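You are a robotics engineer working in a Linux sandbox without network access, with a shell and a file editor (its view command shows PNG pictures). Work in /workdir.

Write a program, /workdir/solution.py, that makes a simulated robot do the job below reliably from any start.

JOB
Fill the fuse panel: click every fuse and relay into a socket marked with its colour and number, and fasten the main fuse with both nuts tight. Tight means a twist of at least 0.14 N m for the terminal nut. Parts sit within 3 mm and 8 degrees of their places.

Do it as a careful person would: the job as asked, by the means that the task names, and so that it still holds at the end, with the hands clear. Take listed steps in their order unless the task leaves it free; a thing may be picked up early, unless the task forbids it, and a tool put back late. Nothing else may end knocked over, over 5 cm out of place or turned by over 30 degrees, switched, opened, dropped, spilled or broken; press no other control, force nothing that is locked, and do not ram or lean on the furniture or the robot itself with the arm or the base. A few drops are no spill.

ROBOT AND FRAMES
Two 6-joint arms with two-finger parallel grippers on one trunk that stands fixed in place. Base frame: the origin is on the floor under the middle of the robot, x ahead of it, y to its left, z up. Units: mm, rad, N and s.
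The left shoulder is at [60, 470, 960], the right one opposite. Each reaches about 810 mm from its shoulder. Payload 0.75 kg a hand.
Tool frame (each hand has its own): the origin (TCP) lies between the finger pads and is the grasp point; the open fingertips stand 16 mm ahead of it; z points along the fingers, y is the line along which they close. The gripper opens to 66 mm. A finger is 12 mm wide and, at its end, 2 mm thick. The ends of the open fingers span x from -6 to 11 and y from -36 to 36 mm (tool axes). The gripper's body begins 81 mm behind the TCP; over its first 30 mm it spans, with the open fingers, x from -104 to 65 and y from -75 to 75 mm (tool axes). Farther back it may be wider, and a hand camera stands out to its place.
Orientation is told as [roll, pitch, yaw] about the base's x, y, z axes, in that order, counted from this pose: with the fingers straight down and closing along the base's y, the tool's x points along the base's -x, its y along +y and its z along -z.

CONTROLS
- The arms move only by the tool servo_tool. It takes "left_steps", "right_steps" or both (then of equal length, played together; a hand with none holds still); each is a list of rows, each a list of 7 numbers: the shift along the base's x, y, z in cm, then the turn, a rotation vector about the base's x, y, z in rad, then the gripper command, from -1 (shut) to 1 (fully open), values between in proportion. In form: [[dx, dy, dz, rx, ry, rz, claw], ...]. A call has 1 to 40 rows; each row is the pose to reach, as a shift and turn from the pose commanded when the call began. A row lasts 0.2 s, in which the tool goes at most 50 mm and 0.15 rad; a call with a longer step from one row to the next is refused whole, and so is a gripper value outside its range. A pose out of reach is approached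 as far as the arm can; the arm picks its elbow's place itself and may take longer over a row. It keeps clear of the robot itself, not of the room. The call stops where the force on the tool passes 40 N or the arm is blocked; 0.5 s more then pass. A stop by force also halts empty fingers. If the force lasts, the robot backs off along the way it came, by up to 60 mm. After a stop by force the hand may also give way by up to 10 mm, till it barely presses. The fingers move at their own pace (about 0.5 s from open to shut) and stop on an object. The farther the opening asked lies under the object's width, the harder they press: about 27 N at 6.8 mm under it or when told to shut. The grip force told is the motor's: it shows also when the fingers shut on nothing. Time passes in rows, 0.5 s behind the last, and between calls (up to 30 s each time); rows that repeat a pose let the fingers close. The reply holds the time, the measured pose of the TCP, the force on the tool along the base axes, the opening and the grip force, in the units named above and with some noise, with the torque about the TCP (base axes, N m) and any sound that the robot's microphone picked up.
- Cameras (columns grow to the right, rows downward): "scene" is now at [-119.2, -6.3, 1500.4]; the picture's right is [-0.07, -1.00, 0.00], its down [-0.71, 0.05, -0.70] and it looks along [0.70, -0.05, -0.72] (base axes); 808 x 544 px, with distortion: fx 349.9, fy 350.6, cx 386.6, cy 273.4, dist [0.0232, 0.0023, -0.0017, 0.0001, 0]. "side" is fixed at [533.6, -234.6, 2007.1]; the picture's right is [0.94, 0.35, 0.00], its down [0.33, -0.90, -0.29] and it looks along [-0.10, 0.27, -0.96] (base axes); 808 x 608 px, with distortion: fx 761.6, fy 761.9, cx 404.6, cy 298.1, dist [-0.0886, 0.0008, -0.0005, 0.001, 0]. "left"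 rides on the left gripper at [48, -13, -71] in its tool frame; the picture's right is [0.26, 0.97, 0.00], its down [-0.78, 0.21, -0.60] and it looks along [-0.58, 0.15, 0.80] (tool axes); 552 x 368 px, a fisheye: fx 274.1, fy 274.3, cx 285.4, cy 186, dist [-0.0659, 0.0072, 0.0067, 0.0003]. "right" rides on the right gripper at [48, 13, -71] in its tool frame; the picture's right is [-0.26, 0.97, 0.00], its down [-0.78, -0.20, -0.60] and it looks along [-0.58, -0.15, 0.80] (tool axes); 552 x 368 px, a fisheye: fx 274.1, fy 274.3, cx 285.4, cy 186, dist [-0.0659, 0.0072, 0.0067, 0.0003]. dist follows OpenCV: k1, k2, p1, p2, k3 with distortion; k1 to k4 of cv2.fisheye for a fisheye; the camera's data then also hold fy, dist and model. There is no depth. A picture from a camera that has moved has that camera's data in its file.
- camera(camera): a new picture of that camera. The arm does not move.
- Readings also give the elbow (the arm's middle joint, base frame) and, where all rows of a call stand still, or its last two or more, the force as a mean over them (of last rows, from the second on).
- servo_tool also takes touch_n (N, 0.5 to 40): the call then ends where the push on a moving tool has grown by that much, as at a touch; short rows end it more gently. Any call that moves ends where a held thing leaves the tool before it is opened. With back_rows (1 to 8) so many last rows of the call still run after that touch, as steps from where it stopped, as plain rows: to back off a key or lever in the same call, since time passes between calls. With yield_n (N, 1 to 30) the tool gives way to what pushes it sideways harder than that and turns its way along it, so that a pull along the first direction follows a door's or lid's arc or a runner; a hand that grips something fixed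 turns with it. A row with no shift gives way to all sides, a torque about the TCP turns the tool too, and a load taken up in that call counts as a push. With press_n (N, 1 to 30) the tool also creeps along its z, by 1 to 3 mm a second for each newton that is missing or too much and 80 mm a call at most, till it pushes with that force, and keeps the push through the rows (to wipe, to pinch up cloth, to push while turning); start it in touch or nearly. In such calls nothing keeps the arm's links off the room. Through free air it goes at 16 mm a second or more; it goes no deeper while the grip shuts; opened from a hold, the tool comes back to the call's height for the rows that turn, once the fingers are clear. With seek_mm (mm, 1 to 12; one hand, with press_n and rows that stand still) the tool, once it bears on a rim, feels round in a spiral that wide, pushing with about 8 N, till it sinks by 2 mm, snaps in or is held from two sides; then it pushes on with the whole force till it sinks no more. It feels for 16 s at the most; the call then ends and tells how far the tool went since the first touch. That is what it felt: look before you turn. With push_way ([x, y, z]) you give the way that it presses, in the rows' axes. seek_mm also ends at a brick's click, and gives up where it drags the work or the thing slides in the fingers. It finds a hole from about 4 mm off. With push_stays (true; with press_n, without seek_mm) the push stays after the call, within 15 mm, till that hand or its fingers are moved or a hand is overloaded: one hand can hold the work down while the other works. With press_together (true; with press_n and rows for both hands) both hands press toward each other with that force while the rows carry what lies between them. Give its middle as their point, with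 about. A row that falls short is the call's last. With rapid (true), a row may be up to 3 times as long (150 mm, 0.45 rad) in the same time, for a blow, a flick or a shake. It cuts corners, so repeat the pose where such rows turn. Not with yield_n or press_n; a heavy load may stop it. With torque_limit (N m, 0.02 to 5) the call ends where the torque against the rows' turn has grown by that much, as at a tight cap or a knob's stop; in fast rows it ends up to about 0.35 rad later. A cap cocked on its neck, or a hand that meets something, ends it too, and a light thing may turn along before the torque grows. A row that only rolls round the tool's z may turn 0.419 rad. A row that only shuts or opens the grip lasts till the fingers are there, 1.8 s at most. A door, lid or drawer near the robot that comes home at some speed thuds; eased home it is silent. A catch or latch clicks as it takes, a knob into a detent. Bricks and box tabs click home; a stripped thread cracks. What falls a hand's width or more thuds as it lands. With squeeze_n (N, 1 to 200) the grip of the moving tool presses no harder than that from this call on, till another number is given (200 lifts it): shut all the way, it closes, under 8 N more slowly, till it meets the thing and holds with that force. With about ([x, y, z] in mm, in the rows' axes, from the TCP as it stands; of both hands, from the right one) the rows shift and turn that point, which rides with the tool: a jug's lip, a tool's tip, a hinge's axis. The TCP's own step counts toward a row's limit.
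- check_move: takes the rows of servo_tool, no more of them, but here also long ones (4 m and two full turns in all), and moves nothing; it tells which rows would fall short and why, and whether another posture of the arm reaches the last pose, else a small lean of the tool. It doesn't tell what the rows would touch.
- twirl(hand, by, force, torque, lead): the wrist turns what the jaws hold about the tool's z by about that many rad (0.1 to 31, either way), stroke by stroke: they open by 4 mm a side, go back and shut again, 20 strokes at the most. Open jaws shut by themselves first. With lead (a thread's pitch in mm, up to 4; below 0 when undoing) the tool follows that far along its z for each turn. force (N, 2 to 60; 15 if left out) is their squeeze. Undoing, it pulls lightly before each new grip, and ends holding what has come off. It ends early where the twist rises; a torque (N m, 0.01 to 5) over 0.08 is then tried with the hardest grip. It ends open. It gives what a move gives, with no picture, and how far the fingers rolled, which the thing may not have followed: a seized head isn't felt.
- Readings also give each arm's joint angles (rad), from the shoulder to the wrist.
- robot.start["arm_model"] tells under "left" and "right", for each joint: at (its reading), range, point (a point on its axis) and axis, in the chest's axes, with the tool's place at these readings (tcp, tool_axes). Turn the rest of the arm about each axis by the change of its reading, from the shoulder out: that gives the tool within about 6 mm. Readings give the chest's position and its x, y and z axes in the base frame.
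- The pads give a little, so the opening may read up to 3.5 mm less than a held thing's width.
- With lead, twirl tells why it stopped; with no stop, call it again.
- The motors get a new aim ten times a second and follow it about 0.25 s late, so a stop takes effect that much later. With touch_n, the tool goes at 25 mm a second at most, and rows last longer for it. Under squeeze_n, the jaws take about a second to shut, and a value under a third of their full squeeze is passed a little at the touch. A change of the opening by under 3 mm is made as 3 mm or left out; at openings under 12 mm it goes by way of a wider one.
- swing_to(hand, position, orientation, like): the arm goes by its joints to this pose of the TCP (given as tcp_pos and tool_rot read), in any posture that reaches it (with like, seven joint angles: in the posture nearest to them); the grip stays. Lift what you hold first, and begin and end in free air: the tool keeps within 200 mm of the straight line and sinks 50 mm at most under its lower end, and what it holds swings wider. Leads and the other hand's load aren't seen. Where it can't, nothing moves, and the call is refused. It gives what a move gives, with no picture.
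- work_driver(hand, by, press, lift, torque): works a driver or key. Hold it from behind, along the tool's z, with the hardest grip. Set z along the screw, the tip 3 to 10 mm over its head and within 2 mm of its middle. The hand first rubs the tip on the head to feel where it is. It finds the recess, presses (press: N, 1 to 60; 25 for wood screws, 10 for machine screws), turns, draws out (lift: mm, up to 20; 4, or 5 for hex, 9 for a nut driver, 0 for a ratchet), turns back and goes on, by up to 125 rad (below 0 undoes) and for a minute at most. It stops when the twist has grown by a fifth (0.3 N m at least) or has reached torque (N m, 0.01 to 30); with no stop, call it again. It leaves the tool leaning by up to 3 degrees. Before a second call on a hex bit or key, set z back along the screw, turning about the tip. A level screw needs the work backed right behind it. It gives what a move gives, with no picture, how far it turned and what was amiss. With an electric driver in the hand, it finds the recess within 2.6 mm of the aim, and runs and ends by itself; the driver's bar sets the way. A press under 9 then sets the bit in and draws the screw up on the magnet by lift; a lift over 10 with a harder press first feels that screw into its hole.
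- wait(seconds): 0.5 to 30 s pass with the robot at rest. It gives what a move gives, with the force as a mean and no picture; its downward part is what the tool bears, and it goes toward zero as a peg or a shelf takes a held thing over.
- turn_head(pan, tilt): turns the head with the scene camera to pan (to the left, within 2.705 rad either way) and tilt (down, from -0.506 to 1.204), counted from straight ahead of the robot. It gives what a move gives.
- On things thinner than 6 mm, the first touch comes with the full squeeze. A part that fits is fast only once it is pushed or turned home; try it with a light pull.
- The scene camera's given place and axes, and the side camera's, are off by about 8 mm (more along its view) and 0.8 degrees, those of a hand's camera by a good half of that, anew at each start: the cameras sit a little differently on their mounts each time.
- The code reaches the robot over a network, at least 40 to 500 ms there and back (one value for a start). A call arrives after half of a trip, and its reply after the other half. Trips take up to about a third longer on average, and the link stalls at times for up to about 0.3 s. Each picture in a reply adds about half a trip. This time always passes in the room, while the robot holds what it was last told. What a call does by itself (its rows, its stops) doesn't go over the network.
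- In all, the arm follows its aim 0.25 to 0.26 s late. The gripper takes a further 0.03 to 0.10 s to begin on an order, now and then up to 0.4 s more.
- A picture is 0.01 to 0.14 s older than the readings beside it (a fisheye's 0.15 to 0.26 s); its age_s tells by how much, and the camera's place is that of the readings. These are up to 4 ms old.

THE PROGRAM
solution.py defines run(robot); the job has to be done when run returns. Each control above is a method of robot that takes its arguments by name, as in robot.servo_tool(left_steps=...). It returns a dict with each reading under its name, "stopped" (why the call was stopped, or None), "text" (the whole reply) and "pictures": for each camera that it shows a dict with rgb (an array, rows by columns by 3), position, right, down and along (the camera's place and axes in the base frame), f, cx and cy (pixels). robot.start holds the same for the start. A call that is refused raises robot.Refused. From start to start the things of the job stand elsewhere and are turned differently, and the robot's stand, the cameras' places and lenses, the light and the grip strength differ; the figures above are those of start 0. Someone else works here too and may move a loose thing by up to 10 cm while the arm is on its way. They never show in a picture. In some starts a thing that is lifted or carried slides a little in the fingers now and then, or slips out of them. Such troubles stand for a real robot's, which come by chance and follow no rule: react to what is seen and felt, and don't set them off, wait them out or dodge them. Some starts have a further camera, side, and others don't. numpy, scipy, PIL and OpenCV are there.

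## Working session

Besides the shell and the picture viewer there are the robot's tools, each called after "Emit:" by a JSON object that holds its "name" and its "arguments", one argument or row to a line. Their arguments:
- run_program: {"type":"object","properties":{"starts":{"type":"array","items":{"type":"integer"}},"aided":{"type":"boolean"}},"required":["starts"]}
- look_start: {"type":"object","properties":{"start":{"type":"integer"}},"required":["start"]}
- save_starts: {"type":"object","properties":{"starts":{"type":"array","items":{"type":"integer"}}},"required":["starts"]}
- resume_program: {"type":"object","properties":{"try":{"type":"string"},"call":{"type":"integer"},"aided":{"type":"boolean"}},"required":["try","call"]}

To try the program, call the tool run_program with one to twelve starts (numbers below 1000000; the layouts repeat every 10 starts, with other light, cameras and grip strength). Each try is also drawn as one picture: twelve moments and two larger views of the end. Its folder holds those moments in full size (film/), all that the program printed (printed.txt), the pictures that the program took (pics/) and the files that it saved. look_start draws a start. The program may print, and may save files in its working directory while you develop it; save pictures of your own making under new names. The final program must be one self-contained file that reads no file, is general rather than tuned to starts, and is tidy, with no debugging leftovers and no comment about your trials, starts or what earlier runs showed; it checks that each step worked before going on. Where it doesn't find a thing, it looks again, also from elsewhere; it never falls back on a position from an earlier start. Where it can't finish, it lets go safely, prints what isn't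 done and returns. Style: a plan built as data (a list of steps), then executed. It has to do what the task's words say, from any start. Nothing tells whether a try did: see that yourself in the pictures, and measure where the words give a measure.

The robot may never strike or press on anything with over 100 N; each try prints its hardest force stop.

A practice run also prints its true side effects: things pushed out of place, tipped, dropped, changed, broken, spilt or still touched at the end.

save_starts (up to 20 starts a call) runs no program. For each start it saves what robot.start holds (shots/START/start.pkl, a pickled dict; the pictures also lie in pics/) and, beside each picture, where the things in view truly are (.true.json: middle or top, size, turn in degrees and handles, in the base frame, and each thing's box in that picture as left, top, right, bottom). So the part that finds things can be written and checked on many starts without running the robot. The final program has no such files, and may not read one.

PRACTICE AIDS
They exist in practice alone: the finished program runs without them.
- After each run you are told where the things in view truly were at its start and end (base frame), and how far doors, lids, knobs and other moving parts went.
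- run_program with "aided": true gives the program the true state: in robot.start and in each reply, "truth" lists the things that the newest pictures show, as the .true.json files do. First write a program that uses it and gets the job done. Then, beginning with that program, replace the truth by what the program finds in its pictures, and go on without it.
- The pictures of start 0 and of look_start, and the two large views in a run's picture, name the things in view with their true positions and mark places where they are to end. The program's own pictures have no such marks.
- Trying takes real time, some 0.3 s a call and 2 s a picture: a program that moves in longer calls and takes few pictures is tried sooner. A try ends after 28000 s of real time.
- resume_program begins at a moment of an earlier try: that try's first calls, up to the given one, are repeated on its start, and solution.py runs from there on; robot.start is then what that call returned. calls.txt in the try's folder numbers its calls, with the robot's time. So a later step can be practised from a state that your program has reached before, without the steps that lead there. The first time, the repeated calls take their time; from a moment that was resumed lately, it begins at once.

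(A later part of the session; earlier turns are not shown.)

```bash
cd /workdir && cat src/m_job.py x_dev.py; cat sm.py e.sh
```

```text
# ----------------------------------------------------------------------------------------------
# The job: fitting.
# ----------------------------------------------------------------------------------------------

def socket_pose(index):
    kind, middle, _ = SOCKETS[index]
    return shift(*middle, -POCKET[kind])


class Job(Hands):
    desperate = False                       # whether a part may be slid without knowing that it will help

    def fit_one(self, kind, colour, goal, finish):
        """Brings the handiest loose part of a kind and colour into a place."""
        goals = alike(kind, goal)
        loose = [part for part in self.room.parts if (part.kind, part.colour) == (kind, colour) and part.home is None]
        if len(loose) > 1:
            loose.sort(key=lambda part: 2000 if part.T is None else min(1000, route(self.room, self.arms, part, goals)[1]))
        self.bring(loose[0], goals, finish, self.desperate)

    def press(self, part, goal, force, seek):
        """Feels for the way in and pushes; returns how high the part is left over its goal and whether it clicked."""
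        arm = part.arm
        arm.play([arm.command] * 3, press_n=force, seek_mm=seek, push_way=[0, 0, -1])
        clicked = "snap" in str(arm.reply.get("heard", ""))
        arm.anchor()
        return (arm.tool @ part.H)[2, 3] - goal[2, 3], clicked

    def lift_off(self, part, goal, height):
        """Draws a part that has not gone in straight up again, and sees how the pushing has left it in the fingers."""
        arm = part.arm
        arm.glide(above(arm.tool, height + goal[2, 3] - (arm.tool @ part.H)[2, 3]), 5)
        self.gauge(part, 5.0)

    def click_in(self, part, goal):
        arm, entry = part.arm, POCKET[part.kind] + PINS[part.kind]
        contact = POCKET[part.kind] if part.kind == "cartridge" else PINS[part.kind]
        if not self.hover(part, goal, entry + 5):
            return False
        arm.glide(above(goal @ inv(part.H), contact + 0.5), 4)
        for force in (20, 20, 26):
            height, clicked = self.press(part, goal, force, 3)
            if clicked and height < 5:
                self.release(part)
                part.T = part.home = goal
                return True
            if height > contact - 3:
                break
        self.lift_off(part, goal, entry + 8)
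        return False

    def plug(self, index):
        self.fit_one(SOCKETS[index][0], self.room.labels[index], socket_pose(index), self.click_in)

    def lower_onto_studs(self, part, goal):
        """Lowers the main fuse or a nut over the studs and lets go once it has slid down them."""
        arm = part.arm
        contact = STUD_TOP - goal[2, 3] - (2 if part.kind == "main" else 0)
        if not self.hover(part, goal, contact + 7):
            return False
        arm.glide(above(goal @ inv(part.H), contact - 1), 4)
        for _ in range(2):
            height, _ = self.press(part, goal, 8 if part.kind == "main" else 5, 2.5)
            if height < 3:
                self.gauge(part, 1.5)
                if norm((part.T - goal)[:2, 3]) < 2.5 and (part.T - goal)[2, 3] < 3.5:
                    self.release(part)
                    part.T = part.home = goal
                    return True
        self.lift_off(part, goal, contact + 10)
        return False

    def mount(self):
        self.fit_one("main", "black", MAIN_HOME, self.lower_onto_studs)

    def nut_on(self, stud):
        return next((part for part in self.room.parts if part.kind == "nut" and part.home is not None
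                     and norm(part.home[:2, 3] - STUDS[stud]) < 5), None)

    def fasten(self, stud):
        """Puts a nut on a stud and turns it till it is down on the main fuse and the fingers slip on it."""
        if self.nut_on(stud) is None:
            self.fit_one("nut", "brass", shift(*STUDS[stud], NUT_START), self.lower_onto_studs)
        nut = self.nut_on(stud)
        arm, G, azimuths, opening = plan_strokes(self.room, self.arms, nut)

        def tools(angles, lift=0.0):
            return [shift(*STUDS[stud], nut.T[2, 3] + lift) @ pose(rz(angle)) @ G for angle in angles]

        self.use(arm)
        travel(arm, self.room, tools(azimuths, 15)[0], opening)
        self.look(arm)
        arm.glide(tools(azimuths)[0], 5)
        pitch, held = abs(azimuths[-1] - azimuths[0]) / (2 * np.pi), 0
        for stroke in range(int(2.2 * (NUT_START - NUT_SEAT) / pitch)):
            if stroke % 2 == 0:
                T, fit = fit_part("nut", nut.T, [self.look(arm)], self.room.solids(nut), nut.T, NUT_DOUBT)
                if fit.support > 0.45:
                    nut.T = nut.home = shift(*STUDS[stud], T[2, 3])
            arm.grip(0)
            if abs(arm.opening - 19) > 3:
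                raise Trouble(f"the fingers closed to {arm.opening:.0f} mm on the nut")
            arm.follow([arm.joints_for(T) for T in tools(azimuths, -0.5)], 26)
            twist_felt = np.dot(arm.reply[arm.side + "_moment"], arm.read[:3, 2]) / arm.read[2, 2]
            arm.grip(opening)
            held = held + 1 if nut.T[2, 3] < NUT_SEAT + 1 and twist_felt > TIGHT else max(0, held - 1)
            if held == 3:
                arm.glide(above(arm.tool, 25), 8)
                return
            arm.follow([arm.joints_for(T) for T in tools(azimuths[::-1])], 26)
        raise Trouble("the nut does not come tight")

    def clear_away(self):
        self.empty_hands()
        if self.busy:
            self.withdraw(self.busy)
        self.busy = None


# The job as stages: whether the later ones depend on it, and its steps as (text, action, arguments).
PLAN = [
    (True, [("find the panel", Job.find_panel)]),
    (True, [(f"calibrate the {side} arm", Job.calibrate, side) for side in ("left", "right")]),
    (True, [("read the labels", Job.read_labels)]),
    (True, [("find the parts", Job.find_parts)]),
    (False, [(f"click a {SOCKETS[index][0]} into socket {index + 1}", Job.plug, index)
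             for index in (*range(7, -1, -1), *range(16, 12, -1), *range(12, 7, -1))]),
    (True, [("put the main fuse on its studs", Job.mount)]),
    (False, [(f"fasten nut {stud + 1}", Job.fasten, stud) for stud in (0, 1)]),
]
LAST_STEP = ("clear the hands away", Job.clear_away)


def attempt(job, step):
    """Runs one step; returns None if it worked, else what went wrong, with the hands empty and clear."""
    _, action, *arguments = step
    try:
        action(job, *arguments)
        return None
    except (Trouble, job.robot.Refused) as trouble:
        for remedy in (job.back_off, job.empty_hands) if job.busy else ():
            with contextlib.suppress(Trouble, job.robot.Refused):
                remedy()
        return str(trouble)


def work_through(job, steps):
    """Tries the steps in turn, and those that fail again after the others; returns what is left, with the reasons."""
    undone = dict.fromkeys(steps)
    for turn in range(3):
        job.desperate = turn > 0
        undone = {step: reason for step in undone if (reason := attempt(job, step))}
    return undone


def run(robot):
    job, undone, blocked = Job(robot), {}, False
    for vital, steps in PLAN:
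        left = dict.fromkeys(steps, "an earlier step is missing") if blocked else work_through(job, steps)
        blocked = blocked or (vital and bool(left))
        undone |= left
    undone |= work_through(job, [LAST_STEP])
    for (text, *_), reason in undone.items():
        print(f"Not done: {text} ({reason}).")
# ---- dev only: logging, checkpoints
import pickle, time as _time, traceback, io, os
np.set_printoptions(suppress=True,linewidth=220)
M6=np.array([1,1,1,1e3,1e3,1e3]); _G=globals()
class Rec:
    def __init__(s,robot,n=0): s.robot=robot; s.start=robot.start; s.n=n; s.log=[]; s.t=0; s.Refused=robot.Refused
    def __getattr__(s,name):
        f=getattr(s.robot,name)
        def call(**k):
            r=f(**k); s.n+=1; s.t=r.get('t',s.t)
            s.log.append(dict(n=s.n,name=name,args=k,r={a:b for a,b in r.items() if a not in('pictures','truth','text')}))
            if r.get('heard'): ev('HEARD',r['heard'])
            if r.get('stopped') and 'press_n' not in k: ev('STOP',r['stopped'])
            return r
        return call
class DEV: robot=None; f=None; V=[]; last=None; depth=0; done=[]; stats={}
def ev(*a):
    DEV.f.write(f'{DEV.robot.n} {DEV.robot.t:.0f} '+' '.join(str(x) for x in a)+'\n'); DEV.f.flush(); DEV.stats[a[0]]=DEV.stats.get(a[0],0)+1
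def r1(x,n=1): return ','.join(f'{v:.{n}f}' for v in np.ravel(x))
def r6(T): x=untwist(T); return r1(x[:3])+' '+r1(np.degrees(x[3:]))
def tdesc(T): return 'lean%.0f%s az%.0f'%(np.degrees(np.arccos(np.clip(-T[2,2],-1,1))),'h' if T[2,0]>0 else 'l',np.degrees(heading(-T[:3,2])))
class Pk(pickle.Pickler):
    def persistent_id(s,o):
        if isinstance(o,type) and _G.get(o.__name__) is o and o.__name__!='Rotation': return 'c:'+o.__name__
        if isinstance(o,Rec): return 'robot'
class Up(pickle.Unpickler):
    def persistent_load(s,p): return DEV.robot if p=='robot' else _G[p[2:]]
def checkpoint(job):
    views,job.views=job.views,[]
    for a in job.arms: a.reply={k:v for k,v in a.reply.items() if k not in('pictures','truth')}
    with open(f'c{DEV.robot.n}.pkl','wb') as f: Pk(f).dump((job,DEV.done,DEV.robot.n))
    job.views=views
def wrapm(cls,name,pre=None,post=None):
    f=getattr(cls,name) if cls else _G[name]
    def g(*a,**k):
        x=pre(*a,**k) if pre else None
        r=f(*a,**k)
        if post: post(r,x,*a,**k)
        return r
    if cls: setattr(cls,name,g)
    else: _G[name]=g
def _look(v,x,arm):
    v.n,v.h,v.fits=DEV.robot.n,arm.side,[]; DEV.V.append(v.__dict__ and {'n':v.n}); v.meta=DEV.V[-1]; v.meta.update(h=v.h,q=v.q,opening=v.opening,neutral=v.neutral,fits=v.fits,T=v.T,tool=v.tool,mount=arm.mount)
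wrapm(Arm,'look',post=_look)
def _pf(r,x,arm,v,*a,**k):
    if not hasattr(v,'pf') or r.good>1.3*v.pf[0]: v.pf=(r.good,r.seen,untwist(r.X))
wrapm(None,'fit_panel',post=_pf)
def _look2(v,x,job,arm): v.meta.update(T=v.T,tool=v.tool,pf=v.pf,placed=v.placed,parts=[(p.kind,p.colour,p.T) for p in job.room.parts if p.T is not None]); DEV.view=v
wrapm(Eyes,'look',post=_look2)
def _fit(r,x,kind,T,views,*a,**k):
    DEV.last=r
    if len(views)==1 and hasattr(views[0],'fits'): views[0].fits.append((kind,r[0],r[1].good,r[1].seen))
wrapm(None,'fit_part',post=_fit)
def pfs(v): return 'panel %d/%d %s'%(v.pf[0],v.pf[1],r1(v.pf[2][:3])) if v.pf[1]>30 else ''
wrapm(Eyes,'track',pre=lambda j,p,*a:p.T,post=lambda r,T,j,p,vs,*a:(len(vs)==1 or not r) and ev('track' if r else 'TRACKFAIL',p.name,f'{DEV.last[1].good}/{DEV.last[1].seen}',r1((DEV.last[0]-T)[:3,3]),r1(np.degrees(rotvec(DEV.last[0]@inv(T)))),pfs(vs[-1])))
wrapm(Hands,'gauge',pre=lambda j,p,*a:p.H,post=lambda v,H,j,p,*a:ev('gauge',p.name,'%d/%d'%(v.fits or [(0,0,0,0)])[0][2:],'%d/%d'%max([f[2:] for f in v.fits[1:]] or [(0,0)]),'n%d'%len(v.fits),r6(shift(-FINGERTIP)@p.H@inv(H)@shift(FINGERTIP)),'op',p.arm.opening,pfs(v)))
wrapm(Hands,'pick',pre=lambda j,p,l:ev('pick',p.name,l.arm.side,l.width,r1(p.middle,0),tdesc(l.source@l.G),'sl%.0f'%l.arm.slack(l.source@l.G),'->',r1(l.target[:3,3],0),tdesc(l.target@l.G),'last' if l.last else ''))
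wrapm(Hands,'put_down',pre=lambda j,p,T,*a:ev('put',p.name,r1(T[:3,3],0),tdesc(T@inv(p.H))))
wrapm(Hands,'hover',post=lambda r,x,j,p,T,*h:r or ev('HOVERFAIL',p.name,'sl%.0f'%p.arm.slack(T@inv(p.H))))
wrapm(Hands,'set_aside',pre=lambda j,p:ev('ASIDE',p.name))
wrapm(Job,'lift_off',pre=lambda j,p,*a:ev('LIFTOFF',p.name))
wrapm(Hands,'release',pre=lambda j,p:ev('release',p.name,r6(p.arm.tool@p.H),'F',r1(p.arm.force)))
wrapm(Hands,'drag',pre=lambda j,p,d:ev('DRAG',p.name,r1(p.middle,0)),post=lambda r,x,j,p,d:ev('dragged',r1(p.middle,0)))
wrapm(None,'plan_drag',post=lambda r,x,room,a,p:ev('dragplan',round(r[0],1),*(() if r[1] is None else (tdesc(r[1]),r1(r[2],0),'sl%.0f'%a.slack(r[1])))))
wrapm(None,'plan_strokes',post=lambda r,x,*a:ev('strokes',r[0].side,tdesc(r[1]),len(r[2]),r[3]))
wrapm(Hands,'back_off',pre=lambda j:ev('BACKOFF','op',j.busy.opening))
wrapm(Eyes,'find',pre=lambda j,p,n:ev('FIND',p.name,r1(n,0)),post=lambda r,x,j,p,n:ev('found',r1(p.middle,0),r1(p.T[2,:3],2),p.level))
wrapm(Eyes,'follow_panel',pre=lambda j,M:ev('rebase',r6(M)))
wrapm(Eyes,'recheck_panel',pre=lambda j,a:ev('RECHECK'))
wrapm(None,'detect',post=lambda r,x,p,*a,**k:ev('detect' if r else 'undetected',p.name,r1(p.scores[:3],2),*((r1(p.middle,0),r1(p.T[2,:3],2)) if r else ())))
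wrapm(Eyes,'take_stock',post=lambda r,x,j,v:ev('stock',len(v),[r1(h.T[:2,3],0) for h in j.room.holders],[p.name for p in j.room.parts if p.T is None]))
wrapm(Job,'press',pre=lambda j,p,g,*a,**k:r6(shift(-g[:3,3])@p.arm.tool@p.H@pose(g[:3,:3].T)),post=lambda r,x,j,p,g,*a,**k:ev('press',p.name,tdesc(p.arm.tool),x,'=>',r6(shift(-g[:3,3])@p.arm.tool@p.H@pose(g[:3,:3].T)),'CLICK' if r[1] else '','F',r1(DEV.robot.log[-2]['r'][p.arm.side+'_contact_force'],0),(DEV.robot.log[-2]['r']['stopped'] or '').split(': ',1)[-1].replace('it sank and bears again, or is held from two sides; the commanded pose is now the measured one','sank')[:70]))
def _grip(a,o):
    if o>0 and a.claw==-1 and a.load is None and hasattr(DEV,'view') and DEV.view.fits and DEV.view.fits[-1][0]=='nut': ev('stroke','z%.1f'%DEV.view.fits[-1][1][2,3],'%d/%d'%DEV.view.fits[-1][2:],'tw%.2f'%(np.dot(a.reply[a.side+'_moment'],a.read[:3,2])/a.read[2,2]),'op',a.opening,r1(apply(a.tool,FINGERTIP)),'F',r1(a.force,0))
wrapm(Arm,'grip',pre=_grip,post=lambda r,x,a,o:o==0 and a.load is None and not(DEV.view.fits and DEV.view.fits[-1][0]=='nut' and DEV.view.fits[-1][1][2,3]>3) and ev('grip','op',a.opening,'F',a.reply[a.side+'_grip_force'],r1(apply(a.tool,FINGERTIP))))
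def _tr(s,*a): Exception.__init__(s,*a); ev('TROUBLE',*a)
Trouble.__init__=_tr
_attempt,_run,_Job=attempt,run,Job
def attempt(job,step):
    if step[0] in DEV.done: return None
    if STOP_AT and STOP_AT in step[0] or DEV.robot.t>T_MAX: raise SystemExit
    checkpoint(job); ev('STEP',step[0]); r=_attempt(job,step)
    if r is None: DEV.done.append(step[0])
    else: ev('FAILED',step[0],r)
    return r
RESUME={}; STOP_AT=None; T_MAX=7000
def run(robot):
    DEV.robot=Rec(robot); DEV.f=open('ev.txt','w'); t=_time.time(); global Job
    key=RESUME.get('path')
    if key:
        job,DEV.done,DEV.robot.n=Up(open(key,'rb')).load(); Job=lambda r:job
    try: _run(DEV.robot)
    except SystemExit: pass
    except Exception: ev('CRASH',traceback.format_exc()); print(traceback.format_exc()[-700:])
    finally:
        pickle.dump(dict(V=DEV.V,log=DEV.robot.log),open('log.pkl','wb'))
        print(len(DEV.done),'steps',round(DEV.robot.t),'s',round(_time.time()-t),'real',{k:v for k,v in DEV.stats.items() if k.isupper() and k not in('STEP','HEARD') or k in('press','rebase')})
import sys,glob,collections,re
AB={'TROUBLE':'T','LIFTOFF':'L','FIND':'F','TRACKFAIL':'t','DRAG':'D','ASIDE':'A','HOVERFAIL':'H','RECHECK':'R','rebase':'b','STOP':'S','FAILED':'X','CRASH':'CRASH','pick':'p','press':'i'}
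def short(t):
    t=' '.join(t); m=re.match(r'click a (\w)\w+ into socket (\d+)',t)
    return m.group(1)+m.group(2) if m else {'put':'main','fas':'nut'+t[-1],'cle':'end','cal':'cal','fin':'find','rea':'lab','ins':'insp'}.get(t[:3],t[:6])
for d in sorted(glob.glob(f'/workdir/runs/{int(sys.argv[1]):03d}_start*')):
    try: E=[l.split() for l in open(d+'/ev.txt')]
    except Exception: print(d[-8:],'no log'); continue
    E=[e for e in E if len(e)>2 and e[0].isdigit()]; st=[i for i,e in enumerate(E) if e[2]=='STEP']+[len(E)-1]; out=[]
    for a,b in zip(st,st[1:]):
        c=collections.Counter(AB[e[2]] for e in E[a:b+1] if e[2] in AB); name=short(E[a][3:]); dt=float(E[b][1])-float(E[a][1])
        odd={k:v for k,v in c.items() if k not in'pi' or v>2}
        if odd: out.append(f"{name}@{E[a][0]}:{dt:.0f}s "+''.join(f'{k}{v if v>1 else ""}' for k,v in c.items()))
    print(d.split('_start')[1],f'[{E[-1][1]}s]',' | '.join(out))
#!/bin/bash
# e.sh run start from to [grep -v pattern]
awk -v a=$3 -v b=$4 '$1>=a && $1<=b' /workdir/runs/$(printf %03d $1)_start$2/ev.txt | grep -Ev "${5:-^zzz}" | sed 's/ cartridge/ cart/; s/stopped in row [0-9]* ([a-z]* hand)//' | cut -c1-${6:-190}
```

```bash
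cd /workdir && cat ov.py t36.py t37.py ed.py; ls runs; free -m; nproc
```

```text
from dev import *
import os,re
def getlog(run,s): return pickle.load(open(f'/workdir/runs/{run:03d}_start{s}/log.pkl','rb'))
def getview(run,s,m):
    d=f'/workdir/runs/{run:03d}_start{s}/pics/'
    calls=[int(l.split()[0]) for l in open(d+'../calls.txt') if 'camera' in l]; pics=sorted((f[:-4] for f in glob.glob(d+'*.png') if not os.path.basename(f).startswith('000_') and re.match(r'\d+_(left|right|scene|side)\.png',os.path.basename(f))),key=lambda f:int(os.path.basename(f).split('_')[0]))
    v=View(loadpic(pics[calls.index(m['n'])-len(calls)])); v.bare=v.hidden.copy(); v.q,v.opening,v.neutral,v.T,v.tool,v.h,v.n=m['q'],m['opening'],m['neutral'],m['T'],m['tool'],m['h'],m['n']; v.mount=m['mount']; v.meta=m
    for finger in apply(inv(v.mount), finger_points(v.opening, FINGER[:, 0])[:, :, :4]):
        for a, b in zip(finger, finger[1:]): v.hidden |= v.cover(np.r_[a, b])
    return v
def views(run,s,ns):
    L=getlog(run,s); M={m['n']:m for m in L['V']}; return [getview(run,s,M[n]) for n in ns]
def overlay(v,k=2,panel=True):
    im=cv2.resize(v.rgb,None,fx=k,fy=k,interpolation=cv2.INTER_CUBIC)
    if panel:
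        P=np.concatenate([LABEL_EDGES]+SOCKET_EDGES)[:,0]; P=P[apply(v.T,P)[:,2]>5]; draw(v,P,im,k,(0,255,255),1)
    for kind,T,g,n in v.meta['fits'][-1:]:
        e=part_edges(kind,apply(inv(T),v.eye)); draw(v,apply(T,e[:,0]),im,k,(255,0,255),1)
    cv2.putText(im,str(v.n),(5,20),0,.7,(255,255,255),2)
    return im
def crop(v,half=26,px=420,fit=-1,T=None,kind=None):
    if T is None: kind,T,g,n=v.meta['fits'][fit]
    c=apply(T,(0,0,5)); im,pr=zoom(v,c,half,px,up=-v.T[1,:3]); e=part_edges(kind,apply(inv(T),v.eye))
    dots(im,pr(apply(T,e[:,0])),r=1); cv2.putText(im,str(v.n),(5,20),0,.7,(255,255,255),2); return im
if __name__=='__main__':
    run,s=int(sys.argv[2]),int(sys.argv[3]); V=views(run,s,[int(x) for x in sys.argv[4:]])
    if sys.argv[1]=='full': save('o',grid([overlay(v,1.5 if len(V)>1 else 2.5) for v in V],min(2,len(V))))
    else: save('o',grid([crop(v) for v in V],min(4,len(V))))
def survey_views(run,s):
    ev=[l.split() for l in open(f'/workdir/runs/{run:03d}_start{s}/ev.txt')]
    a=[int(e[0]) for e in ev if e[2:]==['STEP','find','the','parts']][0]; b=[int(e[0]) for e in ev if e[2]=='stock'][0]
    L=getlog(run,s); return [getview(run,s,m) for m in L['V'] if a<m['n']<=b]
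import glob,sys,re,numpy as np,collections
run=int(sys.argv[1]); rows=[]
for d in sorted(glob.glob(f'runs/{run:03d}_start*')):
    pressed=False; s=d.split('start')[1]
    for l in open(d+'/ev.txt'):
        e=l.split()
        if len(e)<3: continue
        if e[2]=='grip': pressed=False; k=0
        if e[2]=='press': pressed=True
        if e[2]=='gauge' and not pressed:
            k+=1; a,b=[tuple(map(int,x.split('/'))) for x in e[5:7]]; rows.append((s,e[0],e[3],e[4],k,a,b,e[8],e[9]))
print(len(rows))
for r in rows:
    a,b=r[5:7]; t=np.array(r[7].split(','),float)
    if b[0]>1.25*a[0] or a[0]<.55*a[1] or np.abs(t).max()>3.5: print(r[0],r[1],r[2][:3],r[3][:4],r[4],'%d/%d'%a,'%d/%d'%b,r[7],r[8])
from ov import *
run=int(sys.argv[1]); fit=int(sys.argv[2]); ims=[]
for a in sys.argv[3:]:
    s,n=map(int,a.split(':')); v=views(run,s,[n])[0]; v.rgb=np.where(v.hidden[...,None],v.rgb*.75+(0,0,40),v.rgb).astype(np.float32); v.n=a; ims.append(crop(v,30,330,fit) if v.meta['fits'] else np.zeros((330,330,3)))
save('o',grid(ims,min(5,len(ims))))
def sub(f,a,b):
    f='/workdir/'+(f if '/' in f or f.endswith('.py') else 'src/'+f+'.py'); s=open(f).read(); assert s.count(a)==1,(f,s.count(a),a); open(f,'w').write(s.replace(a,b))
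def between(f,a,b,new):
    f='/workdir/'+(f if '/' in f or f.endswith('.py') else 'src/'+f+'.py'); s=open(f).read(); assert s.count(a)==1,(f,s.count(a),a); i=s.index(a); j=len(s) if b is None else s.index(b,i+1); open(f,'w').write(s[:i]+new+s[j:])
002_start0
003_start0
004_start0
004_start14
005_start0
005_start14
005_start3
005_start8
006_start0
006_start1
006_start3
006_start6
007_start1
008_start4
008_start8
009_start0
009_start8
010_start8
011_start8
012_start0
012_start1
012_start2
012_start3
012_start4
012_start5
012_start6
012_start7
012_start8
012_start9
013_start1
013_start2
013_start4
014_start20
014_start21
014_start22
014_start23
014_start24
014_start25
014_start26
014_start27
014_start28
014_start29
               total        used        free      shared  buff/cache   available
Mem:            3984         382        3435          13         405        3602
Swap:              0           0           0
2
```

View /workdir/start0/pics/000_side.png

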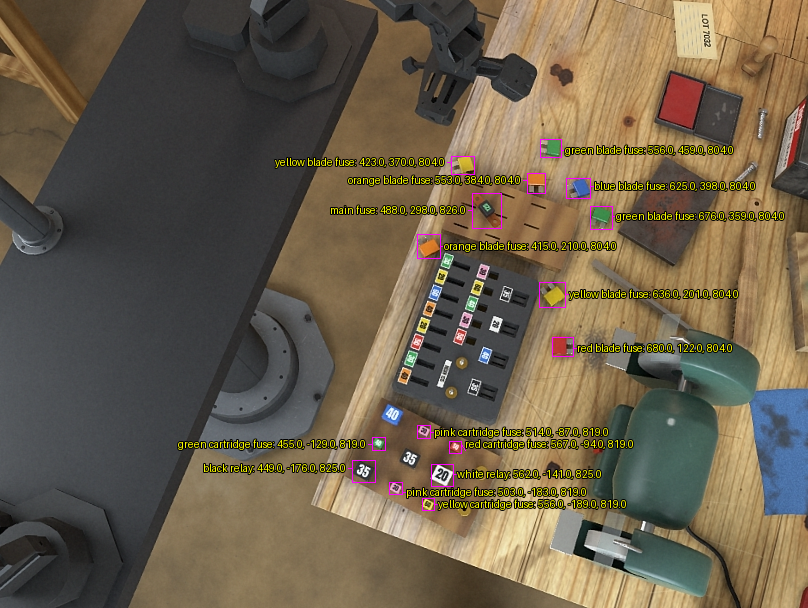

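```bash
cd /workdir && python sm.py 14; cat dev.py
```

```text
20 [3923s] b6@161:7s DTX | b4@182:168s p2i6L | b2@259:124s DFp2i3 | b1@302:91s p3Hti2 | r17@341:81s pi3 | r14@415:1348s p4t6F7T3D4X | c13@963:710s p9T4i22L10t2DAX | c12@1174:310s p7T16bHt2FDX | c11@1325:373s pT28A4X
21 [230s] 
22 [253s] 
23 [266s] 
24 [3818s] b5@195:145s p5t2F2i2 | r14@444:51s p2Ti | c12@486:808s pt4F3DT2X | c10@878:87s p3Ti | c9@919:920s p2t4D2F3T2X | c12@1307:815s F5p3t3T2DX
25 [4546s] find@51:225s t2 | b8@174:153s p7Tti | b4@335:237s p3i8L2 | b3@406:104s p2i3 | r17@505:3340s p11t30F20b64i3LAT8D4X
26 [3415s] b7@142:103s p2i2L | r17@339:120s p2i2L | r14@435:101s p3Ti | c12@513:221s pi10L3 | c10@581:121s p15t13i | c9@642:676s p14t11T2i25L9AX | main@828:65s p2Ti | nut1@855:479s pi5L2 | nut2@1063:177s pi5L2TX | nut2@1117:220s TX | nut2@1224:59s TX
27 [4438s] b5@265:1250s p3i55L19AtFTX | b1@589:115s p2i4L | r17@632:108s p2i2L | r14@729:2105s p6T6i27L9H2A2t5F10D4X
28 [4562s] b6@175:109s DFp2i2 | b2@283:113s p2i3 | r14@422:1202s p5t3F5T4SDX | c10@976:368s p2tT27A4X | c9@1173:224s p24t25F4TAX | r14@1255:1371s F7t9D4T3X
29 [3621s] b4@226:85s p3tFi | b3@266:89s p2i2L | r17@351:101s p2i2L | r15@411:95s p3Ti | r14@454:559s p6i19L15TAX | c13@648:102s p2i3 | c12@687:768s pi33L23TAX | c10@924:75s p3ti | r14@978:88s pi3L2 | c12@1010:114s p4Tti2 | nut2@1248:401s pbi3L
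import pickle, json, glob, sys, time
for _f in sorted(glob.glob('/workdir/src/[a-y]_*.py')): exec(compile(open(_f).read(),_f,'exec'))
np.set_printoptions(suppress=True,linewidth=180)
def save(n,im): cv2.imwrite(f'/workdir/v/{n}.png',np.ascontiguousarray(np.clip(np.nan_to_num(im),0,255).astype(np.uint8)[...,::-1] if im.ndim==3 else im))
def grid(ims,n):
    ims=[np.clip(np.nan_to_num(i),0,255).astype(np.uint8) for i in ims]; h=max(i.shape[0] for i in ims); w=max(i.shape[1] for i in ims)
    ims=[np.pad(i,((0,h-i.shape[0]),(0,w-i.shape[1]),(0,0))) for i in ims]
    while len(ims)%n: ims.append(ims[0]*0)
    return np.vstack([np.hstack(ims[i:i+n]) for i in range(0,len(ims),n)])
def start(s): return pickle.load(open(f'/workdir/shots/{s}/start.pkl','rb'))
def loadpic(path):
    p=json.load(open(path+'.json')); p['rgb']=cv2.imread(path+'.png')[...,::-1].copy(); return p
class FakeRobot:
    def __init__(s,n): s.start=start(n)
def fat(d):
    v=View.__new__(View); v.__dict__.update(d); v.rgb=v.rgb.astype(np.float32)
    r,c=np.indices(v.rgb.shape[:2]); v.bare=np.hypot(c-v.c[0],r-v.c[1])>.99*v.f[0] if v.fisheye else np.zeros(r.shape,bool); v.hidden=v.bare.copy(); v.likeness={}; return v
def loadarm(s,h,state):
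    a=Arm(FakeRobot(s if s<20 else s%10),h); a.__dict__.update(state); return a
def load(run,s):
    D=pickle.load(open(f'/workdir/runs/{run:03d}_start{s}/log.pkl','rb'))
    D['V']=[fat(v) for v in D['V']]; D['arms']={h:loadarm(s,h,a) for h,a in D['arms'].items()}
    for v in D['V']:
        if hasattr(v,'h'): T,tool=v.T,v.tool; D['arms'][v.h].locate(v); v.T,v.tool=T,tool
    for h in D['arms']:
        V=[v for v in D['V'] if getattr(v,'h',0)==h]
        if V and getattr(V[0],'neutral',None) is None and any(v.tag=='cal' for v in V):
            g=panel_grey([v for v in V if v.tag=='cal'])
            for v in V: v.neutral=g
    return D
CENTRE={s:((478,132) if s in(1,4,6,7,8,9) else (573,31) if s==3 else (530,82)) for s in range(10)}
def true_parts(s):
    parts=[]
    for t in truth(s%10):
        k=t['name'].split(); kind='main' if k[0]=='main' else k[1]; c=np.array(t['centre'])-(*CENTRE[s%10],830); yaw=np.radians(t['yaw'])
        if kind=='blade': T=pose(rz(yaw)@ry(np.pi/2)@rz(np.pi/2),c+(0,0,.5))@shift(0,0,-5)
        elif kind=='main': T=pose(rz(yaw),c-(0,0,7))
        else: T=pose(rz(yaw+np.pi/2),(*c[:2],-25 if kind=='cartridge' else -11))
        parts.append(Part(kind,'black' if kind=='main' else k[0],T))
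    g=[p for p in parts if p.name=='green cartridge'][0]; F=pose(g.T[:3,:3],g.T[:3,3]*(1,1,0))
    parts+=[Part('relay','blue',F@shift(0,48,-11)),Part('relay','black',F@shift(54,0,-11)),Part('nut','brass',F@shift(163,32,-11)),Part('nut','brass',F@shift(163,-32,-11))]
    return parts,F@shift(77,0,0)
def best_views(V,c,n=2,solids=()):
    ok=[v for v in V if shows(v,np.array([c]),solids,330)[0]]
    return sorted(ok,key=lambda v:norm(v.eye-c)/-unit(c-v.eye)[2])[:n]
def ortho(v,c,half,res,z=None,yaw=0):
    t=np.arange(-half,half,res); P=ground(-t,-t,0)@rz(yaw).T+np.array([c[0],c[1],c[2] if z is None else z]); return sample(v.rgb,v.pixels(P))
def draw(v,P,im=None,k=1,col=(255,0,255),r=1):
    if im is None: im=cv2.resize(v.rgb,None,fx=k,fy=k,interpolation=cv2.INTER_CUBIC)
    for u in (v.pixels(np.reshape(P,(-1,3)))+.5)*k-.5: cv2.circle(im,tuple(int(round(x)) for x in u),r,col,-1)
    return im
def zoom(v,c,half,px=300,up=(0,0,1.)):
    """pinhole view from the camera toward world point c; returns image, projector"""
    c=np.array(c,float); d=unit(c-v.eye); r=unit(np.cross(d,up)); dn=np.cross(d,r); t=(np.arange(px)+.5)/px*2*half-half
    P=c+t[None,:,None]*r+t[:,None,None]*dn; uv=v.pixels(P).astype(np.float32)
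    im=cv2.remap(v.rgb,uv[...,0],uv[...,1],cv2.INTER_CUBIC); D=norm(c-v.eye)
    def pr(Q):
        Q=np.reshape(Q,(-1,3))-v.eye; s=D/(Q@d); return np.c_[(Q@r)*s,(Q@dn)*s]/(2*half)*px+px/2-.5
    return im,pr
def dots(im,uv,col=(255,0,255),r=1):
    for u in uv: cv2.circle(im,tuple(int(round(x)) for x in u),r,col,-1) if r else im.__setitem__((np.clip(int(round(u[1])),0,len(im)-1),np.clip(int(round(u[0])),0,im.shape[1]-1)),col)
    return im
def relocate(D):
    for v in D['V']: D['arms'][v.h].locate(v)
def truth(s): return json.load(open(glob.glob(f'/workdir/shots/{s}/pics/*scene.true.json')[0]))['things']
def recal(D):
    for h,a in D['arms'].items():
        if a.sightings: a.sightings=[x[:3] for x in a.sightings]; a.calibrate(D['Tp'])
    relocate(D)
def mosaic(V,xs,ys,z):
    P=ground(xs,ys,z); acc=[]; 
    for v in V:
        im=v.rgb.copy(); im[v.hidden]=np.nan; x=sample(im,v.pixels(P)); d=P-v.eye; x[(apply(v.T,P)[...,2]<10)|(-unit(d)[...,2]<.6)|(norm(d,axis=-1)>230)]=np.nan; acc.append(x)
    import warnings; warnings.simplefilter('ignore')
    return np.nanmedian(acc,0)
```

```bash
cd /workdir && ./e.sh 14 29 560 760 "^zzz" 170
```

```text
562 1422 gauge black relay 51/69 55/65 n2 -0.1,0.1,0.6 -0.0,0.5,-0.6 op 24.9 panel 159/159 0.2,0.8,0.8
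565 1442 press black relay lean45l az96 -0.4,-0.3,12.3 -0.1,0.2,0.1 => -0.5,-1.6,9.9 -2.0,-1.9,0.9  F -5,1,11 
565 1442 LIFTOFF black relay
567 1444 gauge black relay 37/57 59/70 n2 1.7,0.1,6.5 -0.3,18.0,-0.1 op 24.9 panel 162/166 -1.2,0.1,-1.3
567 1444 put black relay -44,229,0 lean29h az86
570 1452 gauge black relay 55/79 53/77 n2 0.3,-0.0,-0.7 -0.9,-0.2,0.1 op 24.9 
572 1455 release black relay -43.5,227.1,1.5 -0.0,127.6,126.3 F 0.4,1.2,10.4
574 1458 pick black relay left 26 -43,239,0 lean48h az90 sl101 -> 59,85,-3 lean42l az90 last
576 1460 track black relay 74/98 -1.7,6.5,0.1 0.3,0.1,0.7 
576 1460 pick black relay left 26 -45,246,0 lean48h az91 sl102 -> 59,85,-3 lean42l az90 last
578 1461 track black relay 74/98 0.0,1.1,0.3 0.1,-0.2,-0.0 
580 1463 track black relay 71/95 0.2,-0.3,-0.2 -0.1,-0.1,-0.2 
582 1466 grip op 24.9 F 29.2 -43.3,249.5,0.3
584 1468 gauge black relay 48/68 52/67 n2 1.7,0.0,-1.2 0.2,1.1,0.5 op 24.9 
587 1475 gauge black relay 43/67 50/67 n2 0.1,0.1,-1.3 0.4,-0.2,0.1 op 24.9 panel 161/162 -0.1,0.6,0.3
590 1496 press black relay lean44l az92 -0.0,1.5,11.6 0.2,0.1,-0.2 => -1.3,-0.3,9.1 -1.4,-1.3,0.1  F -5,0,11 
590 1496 LIFTOFF black relay
592 1497 gauge black relay 43/66 41/66 n2 0.0,-0.5,-1.0 0.8,-0.2,0.5 op 24.9 panel 162/163 -0.2,0.1,0.0
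595 1500 gauge black relay 48/67 49/67 n2 0.4,0.1,-0.5 0.2,0.1,0.1 op 24.9 panel 158/159 -0.0,0.6,0.3
598 1520 press black relay lean44l az96 1.6,-0.4,13.7 0.0,-0.2,0.1 => 3.0,-0.7,9.9 -1.5,-1.8,1.7  F 8,-1,9 
598 1520 LIFTOFF black relay
600 1522 gauge black relay 44/60 42/60 n2 0.1,0.0,-0.4 1.4,0.9,-0.6 op 24.9 panel 167/167 -0.2,0.0,-0.1
603 1524 gauge black relay 60/79 56/79 n2 0.2,-0.1,-0.1 -0.5,0.2,0.2 op 24.9 panel 162/163 -0.1,0.7,0.5
606 1545 press black relay lean46l az96 -0.5,0.1,12.8 0.0,-0.2,-0.1 => -3.4,-0.5,9.7 -1.9,-1.8,1.0  F 3,3,12 
606 1545 LIFTOFF black relay
608 1546 gauge black relay 43/68 71/83 n2 1.4,-0.4,7.8 -0.1,17.9,0.5 op 24.9 panel 157/159 -0.3,0.0,-0.3
608 1546 put black relay -44,229,0 lean28h az85
611 1555 gauge black relay 63/92 60/92 n2 0.1,-0.1,-0.5 -0.1,-0.1,0.3 op 24.9 
613 1558 release black relay -41.6,228.2,3.2 -0.7,127.5,126.7 F 2.4,2.4,11.4
615 1561 pick black relay left 26 -42,240,0 lean48h az90 sl100 -> 59,85,-3 lean42l az90 last
617 1562 track black relay 67/98 -1.9,5.0,0.5 0.3,-0.3,0.0 
619 1564 track black relay 66/95 0.4,0.4,-0.1 0.2,-0.1,0.1 
621 1568 grip op 24.9 F 28.9 -40.6,248.3,-0.5
623 1569 gauge black relay 49/68 44/67 n2 2.1,-0.0,-1.1 0.4,1.0,0.6 op 24.9 
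626 1577 gauge black relay 44/67 51/67 n2 0.0,0.1,-1.3 0.6,-0.2,0.1 op 24.9 panel 160/160 -0.0,0.9,0.1
629 1598 press black relay lean44l az92 0.4,1.6,12.1 0.1,-0.1,0.2 => -1.7,-0.8,9.2 -1.5,-0.7,0.2  F -9,2,11 
629 1598 LIFTOFF black relay
631 1599 gauge black relay 49/67 49/67 n2 0.7,-0.4,-1.8 1.1,0.7,0.6 op 24.9 panel 156/157 -0.3,-0.2,-0.1
634 1602 gauge black relay 43/65 46/65 n2 0.0,0.1,-0.2 -0.5,-0.1,0.0 op 24.9 panel 167/167 -0.2,0.8,0.6
637 1622 press black relay lean45l az95 -0.1,0.7,13.8 0.1,-0.5,-0.4 => -1.2,0.1,10.0 -1.5,-2.0,0.8  F 2,0,11 
637 1622 LIFTOFF black relay
639 1624 gauge black relay 49/67 47/67 n2 0.3,-0.5,-0.3 1.6,1.6,0.2 op 24.9 panel 158/159 0.0,-0.1,-0.5
639 1624 TROUBLE no way was found for the black relay
639 1624 BACKOFF op 24.9
641 1627 ASIDE black relay
641 1627 put black relay -44,241,1 lean45l az94
644 1630 gauge black relay 55/69 54/69 n2 0.0,0.3,-0.2 -0.6,-0.1,-0.4 op 24.9 
646 1633 release black relay -41.9,240.6,2.6 0.6,-1.1,-179.5 F 3.1,4.1,10.7
648 1636 FAILED click a relay into socket 14 no way was found for the black relay
648 1636 STEP click a cart into socket 13
648 1636 pick red cart right 12 68,-181,-12 lean33h az-174 sl38 -> -16,-105,0 lean33h az-105 
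651 1646 track red cart 39/42 0.3,0.3,0.3 0.1,-0.0,-0.6 
653 1648 track red cart 32/44 -0.5,0.3,-0.6 0.1,0.1,1.6 
656 1653 grip op 11.1 F 29.1 68.7,-181.7,-9.6
658 1654 gauge red cart 19/19 18/18 n2 -0.5,0.0,-0.7 0.1,0.7,0.5 op 11.1 panel 60/73 0.4,0.6,0.0
658 1654 put red cart -16,-105,0 lean32h az-105
662 1666 gauge red cart 16/17 17/17 n2 0.1,-0.1,-0.1 -0.1,0.2,0.1 op 10.9 panel 123/123 -0.7,0.1,-0.2
663 1668 release red cart -15.9,-104.1,-0.8 0.1,-0.2,75.1 F 2.1,3.6,4.1
665 1671 pick red cart left 15 -16,-104,14 lean18h az165 sl48 -> 7,-8,-11 lean18h az90 last
668 1682 track red cart 51/75 -0.9,2.1,-0.3 0.2,-0.0,8.9 panel 137/143 1.1,0.3,0.0
670 1684 track red cart 44/75 -0.5,0.1,-0.2 -0.0,-0.1,2.0 panel 139/149 -1.0,0.0,-0.4
672 1687 grip op 14.0 F 29.3 -17.8,-102.5,19.1
674 1689 gauge red cart 23/47 50/51 n10 5.3,-0.4,-1.4 -1.0,-0.1,-3.0 op 14.0 panel 159/169 0.3,-0.1,-0.1
678 1700 gauge red cart 39/48 42/49 n2 -0.0,0.3,0.2 0.0,-0.1,-0.2 op 13.9 panel 202/203 0.3,0.0,0.5
681 1712 press red cart lean19h az91 -0.4,-0.2,13.8 -0.0,-0.0,-0.1 => 1.1,-3.2,7.6 -1.4,0.2,-0.6  F -8,4,-1 sank
683 1731 press red cart lean21h az95 1.1,-3.2,7.6 -1.4,0.2,-0.6 => 0.7,-0.6,4.7 -3.2,-1.0,0.1  F -3,4,13 
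684 1734 HEARD snap
685 1735 press red cart lean22h az92 0.7,-0.6,4.7 -3.2,-1.0,0.1 => 1.2,-1.9,1.1 -4.4,-0.2,-1.0 CLICK F -3,1,-0 sank
685 1735 release red cart 8.4,-10.2,-9.9 -4.4,-0.2,-1.0 F -3.7,2.1,-1.2
687 1738 STEP click a cart into socket 12
687 1738 pick pink cart left 15 14,-185,-10 lean39h az94 sl21 -> 7,21,-11 lean39h az90 last
689 1741 track pink cart 35/38 -1.2,-0.4,0.6 0.0,-0.0,0.8 
691 1742 track pink cart 39/48 0.1,1.5,-0.2 -0.0,0.0,-1.1 
693 1745 grip op 14.1 F 28.7 13.3,-184.6,-1.9
695 1747 gauge pink cart 25/29 33/36 n2 1.5,0.1,3.5 0.5,12.6,0.3 op 14.0 
698 1752 gauge pink cart 23/25 27/28 n2 -0.0,-0.0,0.0 0.1,0.0,0.1 op 14.0 panel 175/177 -0.1,0.2,0.8
701 1772 press pink cart lean28h az91 -0.5,0.0,11.1 0.1,0.0,0.3 => 2.2,-4.2,8.1 -1.9,-1.3,-0.3  F 6,-3,10 
701 1772 LIFTOFF pink cart
703 1773 gauge pink cart 33/48 27/28 n2 -0.2,3.4,0.6 -4.7,0.2,-1.0 op 13.9 panel 173/178 0.1,-0.2,-0.6
706 1776 gauge pink cart 13/17 13/17 n2 -0.0,0.0,0.0 0.0,-0.0,-0.1 op 13.9 panel 176/181 0.2,-0.0,0.7
709 1796 press pink cart lean28h az101 -1.1,0.4,11.5 -0.1,0.1,-0.2 => 3.5,-3.2,7.9 -1.2,-1.5,-0.3  F 6,-3,8 
711 1815 press pink cart lean30h az104 3.5,-3.2,7.9 -1.2,-1.5,-0.3 => 8.0,-6.6,8.2 -3.0,-3.7,-0.7  F 11,-6,8 
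711 1815 LIFTOFF pink cart
713 1816 gauge pink cart 13/17 13/17 n2 -0.1,0.0,0.1 0.1,-0.0,-0.1 op 13.9 panel 160/162 0.2,-0.0,-0.3
716 1819 gauge pink cart 13/17 13/17 n2 -0.0,0.0,0.0 0.0,-0.0,-0.1 op 13.9 panel 173/175 0.2,0.1,0.9
719 1838 press pink cart lean27h az100 0.9,0.3,10.7 0.2,-0.3,-0.2 => 7.2,-4.4,8.1 -0.6,-1.3,-0.9  F -10,8,10 
719 1838 LIFTOFF pink cart
721 1840 gauge pink cart 13/17 13/17 n2 -0.0,0.0,0.1 0.2,-0.0,-0.1 op 13.9 panel 159/163 -0.1,-0.2,-0.7
724 1842 gauge pink cart 13/17 13/17 n2 0.0,0.0,-0.0 0.0,0.0,-0.0 op 13.9 panel 173/178 0.2,0.3,1.5
727 1862 press pink cart lean28h az103 -0.8,0.1,11.0 -0.1,0.1,0.0 => 5.3,-5.4,8.2 -1.5,-1.7,1.6  F 10,-5,5 
727 1862 LIFTOFF pink cart
729 1864 gauge pink cart 13/17 13/17 n2 0.0,0.0,-0.1 0.1,0.0,0.2 op 13.9 panel 164/170 -0.1,-0.3,-1.4
732 1866 gauge pink cart 13/17 13/17 n2 -0.0,-0.0,0.0 0.0,0.0,0.0 op 13.9 panel 171/174 0.1,-0.2,0.7
735 1887 press pink cart lean28h az102 1.6,-0.9,11.7 -0.0,-0.3,0.2 => 5.9,-4.4,7.6 -1.6,-2.1,0.5  F 11,-4,7 
737 1906 press pink cart lean31h az105 5.9,-4.4,7.6 -1.6,-2.1,0.5 => 8.3,-9.2,7.4 -3.2,-4.4,0.5  F 11,-3,6 
739 1924 press pink cart lean33h az109 8.3,-9.2,7.4 -3.2,-4.4,0.5 => 10.1,-12.2,7.9 -4.9,-7.0,0.9  F 1,-2,9 
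739 1924 LIFTOFF pink cart
741 1926 gauge pink cart 13/17 13/17 n2 0.3,-0.0,-1.1 0.1,0.0,-0.2 op 13.9 panel 166/169 0.3,0.1,-0.3
744 1929 gauge pink cart 14/17 14/17 n2 0.0,-0.0,-0.0 0.0,-0.0,-0.1 op 13.9 panel 172/176 0.2,-0.2,0.5
747 1949 press pink cart lean28h az99 0.5,-0.1,12.3 -0.0,-0.3,-0.0 => 4.8,-4.1,7.9 -1.1,-0.8,-0.6  F -12,7,10 
749 1968 press pink cart lean30h az102 4.8,-4.1,7.9 -1.1,-0.8,-0.6 => 5.2,-5.2,7.8 -2.5,-3.0,-0.8  F -4,1,9 
751 1986 press pink cart lean31h az104 5.2,-5.2,7.8 -2.5,-3.0,-0.8 => 8.9,-9.2,7.9 -3.8,-4.7,-1.2  F 8,-4,7 
751 1986 LIFTOFF pink cart
753 1988 gauge pink cart 13/17 13/17 n2 0.2,-0.0,-0.5 0.0,0.0,-0.1 op 13.9 panel 164/167 0.1,-0.1,-0.4
756 1990 gauge pink cart 15/17 15/17 n2 -0.0,-0.0,-0.0 -0.0,0.0,0.1 op 13.9 panel 172/175 -0.1,0.3,1.3
759 2010 press pink cart lean28h az99 0.4,0.7,11.2 0.1,0.1,-0.1 => 5.4,-2.1,9.1 -1.0,-1.2,-0.5  F -8,5,9 
759 2010 LIFTOFF pink cart
```

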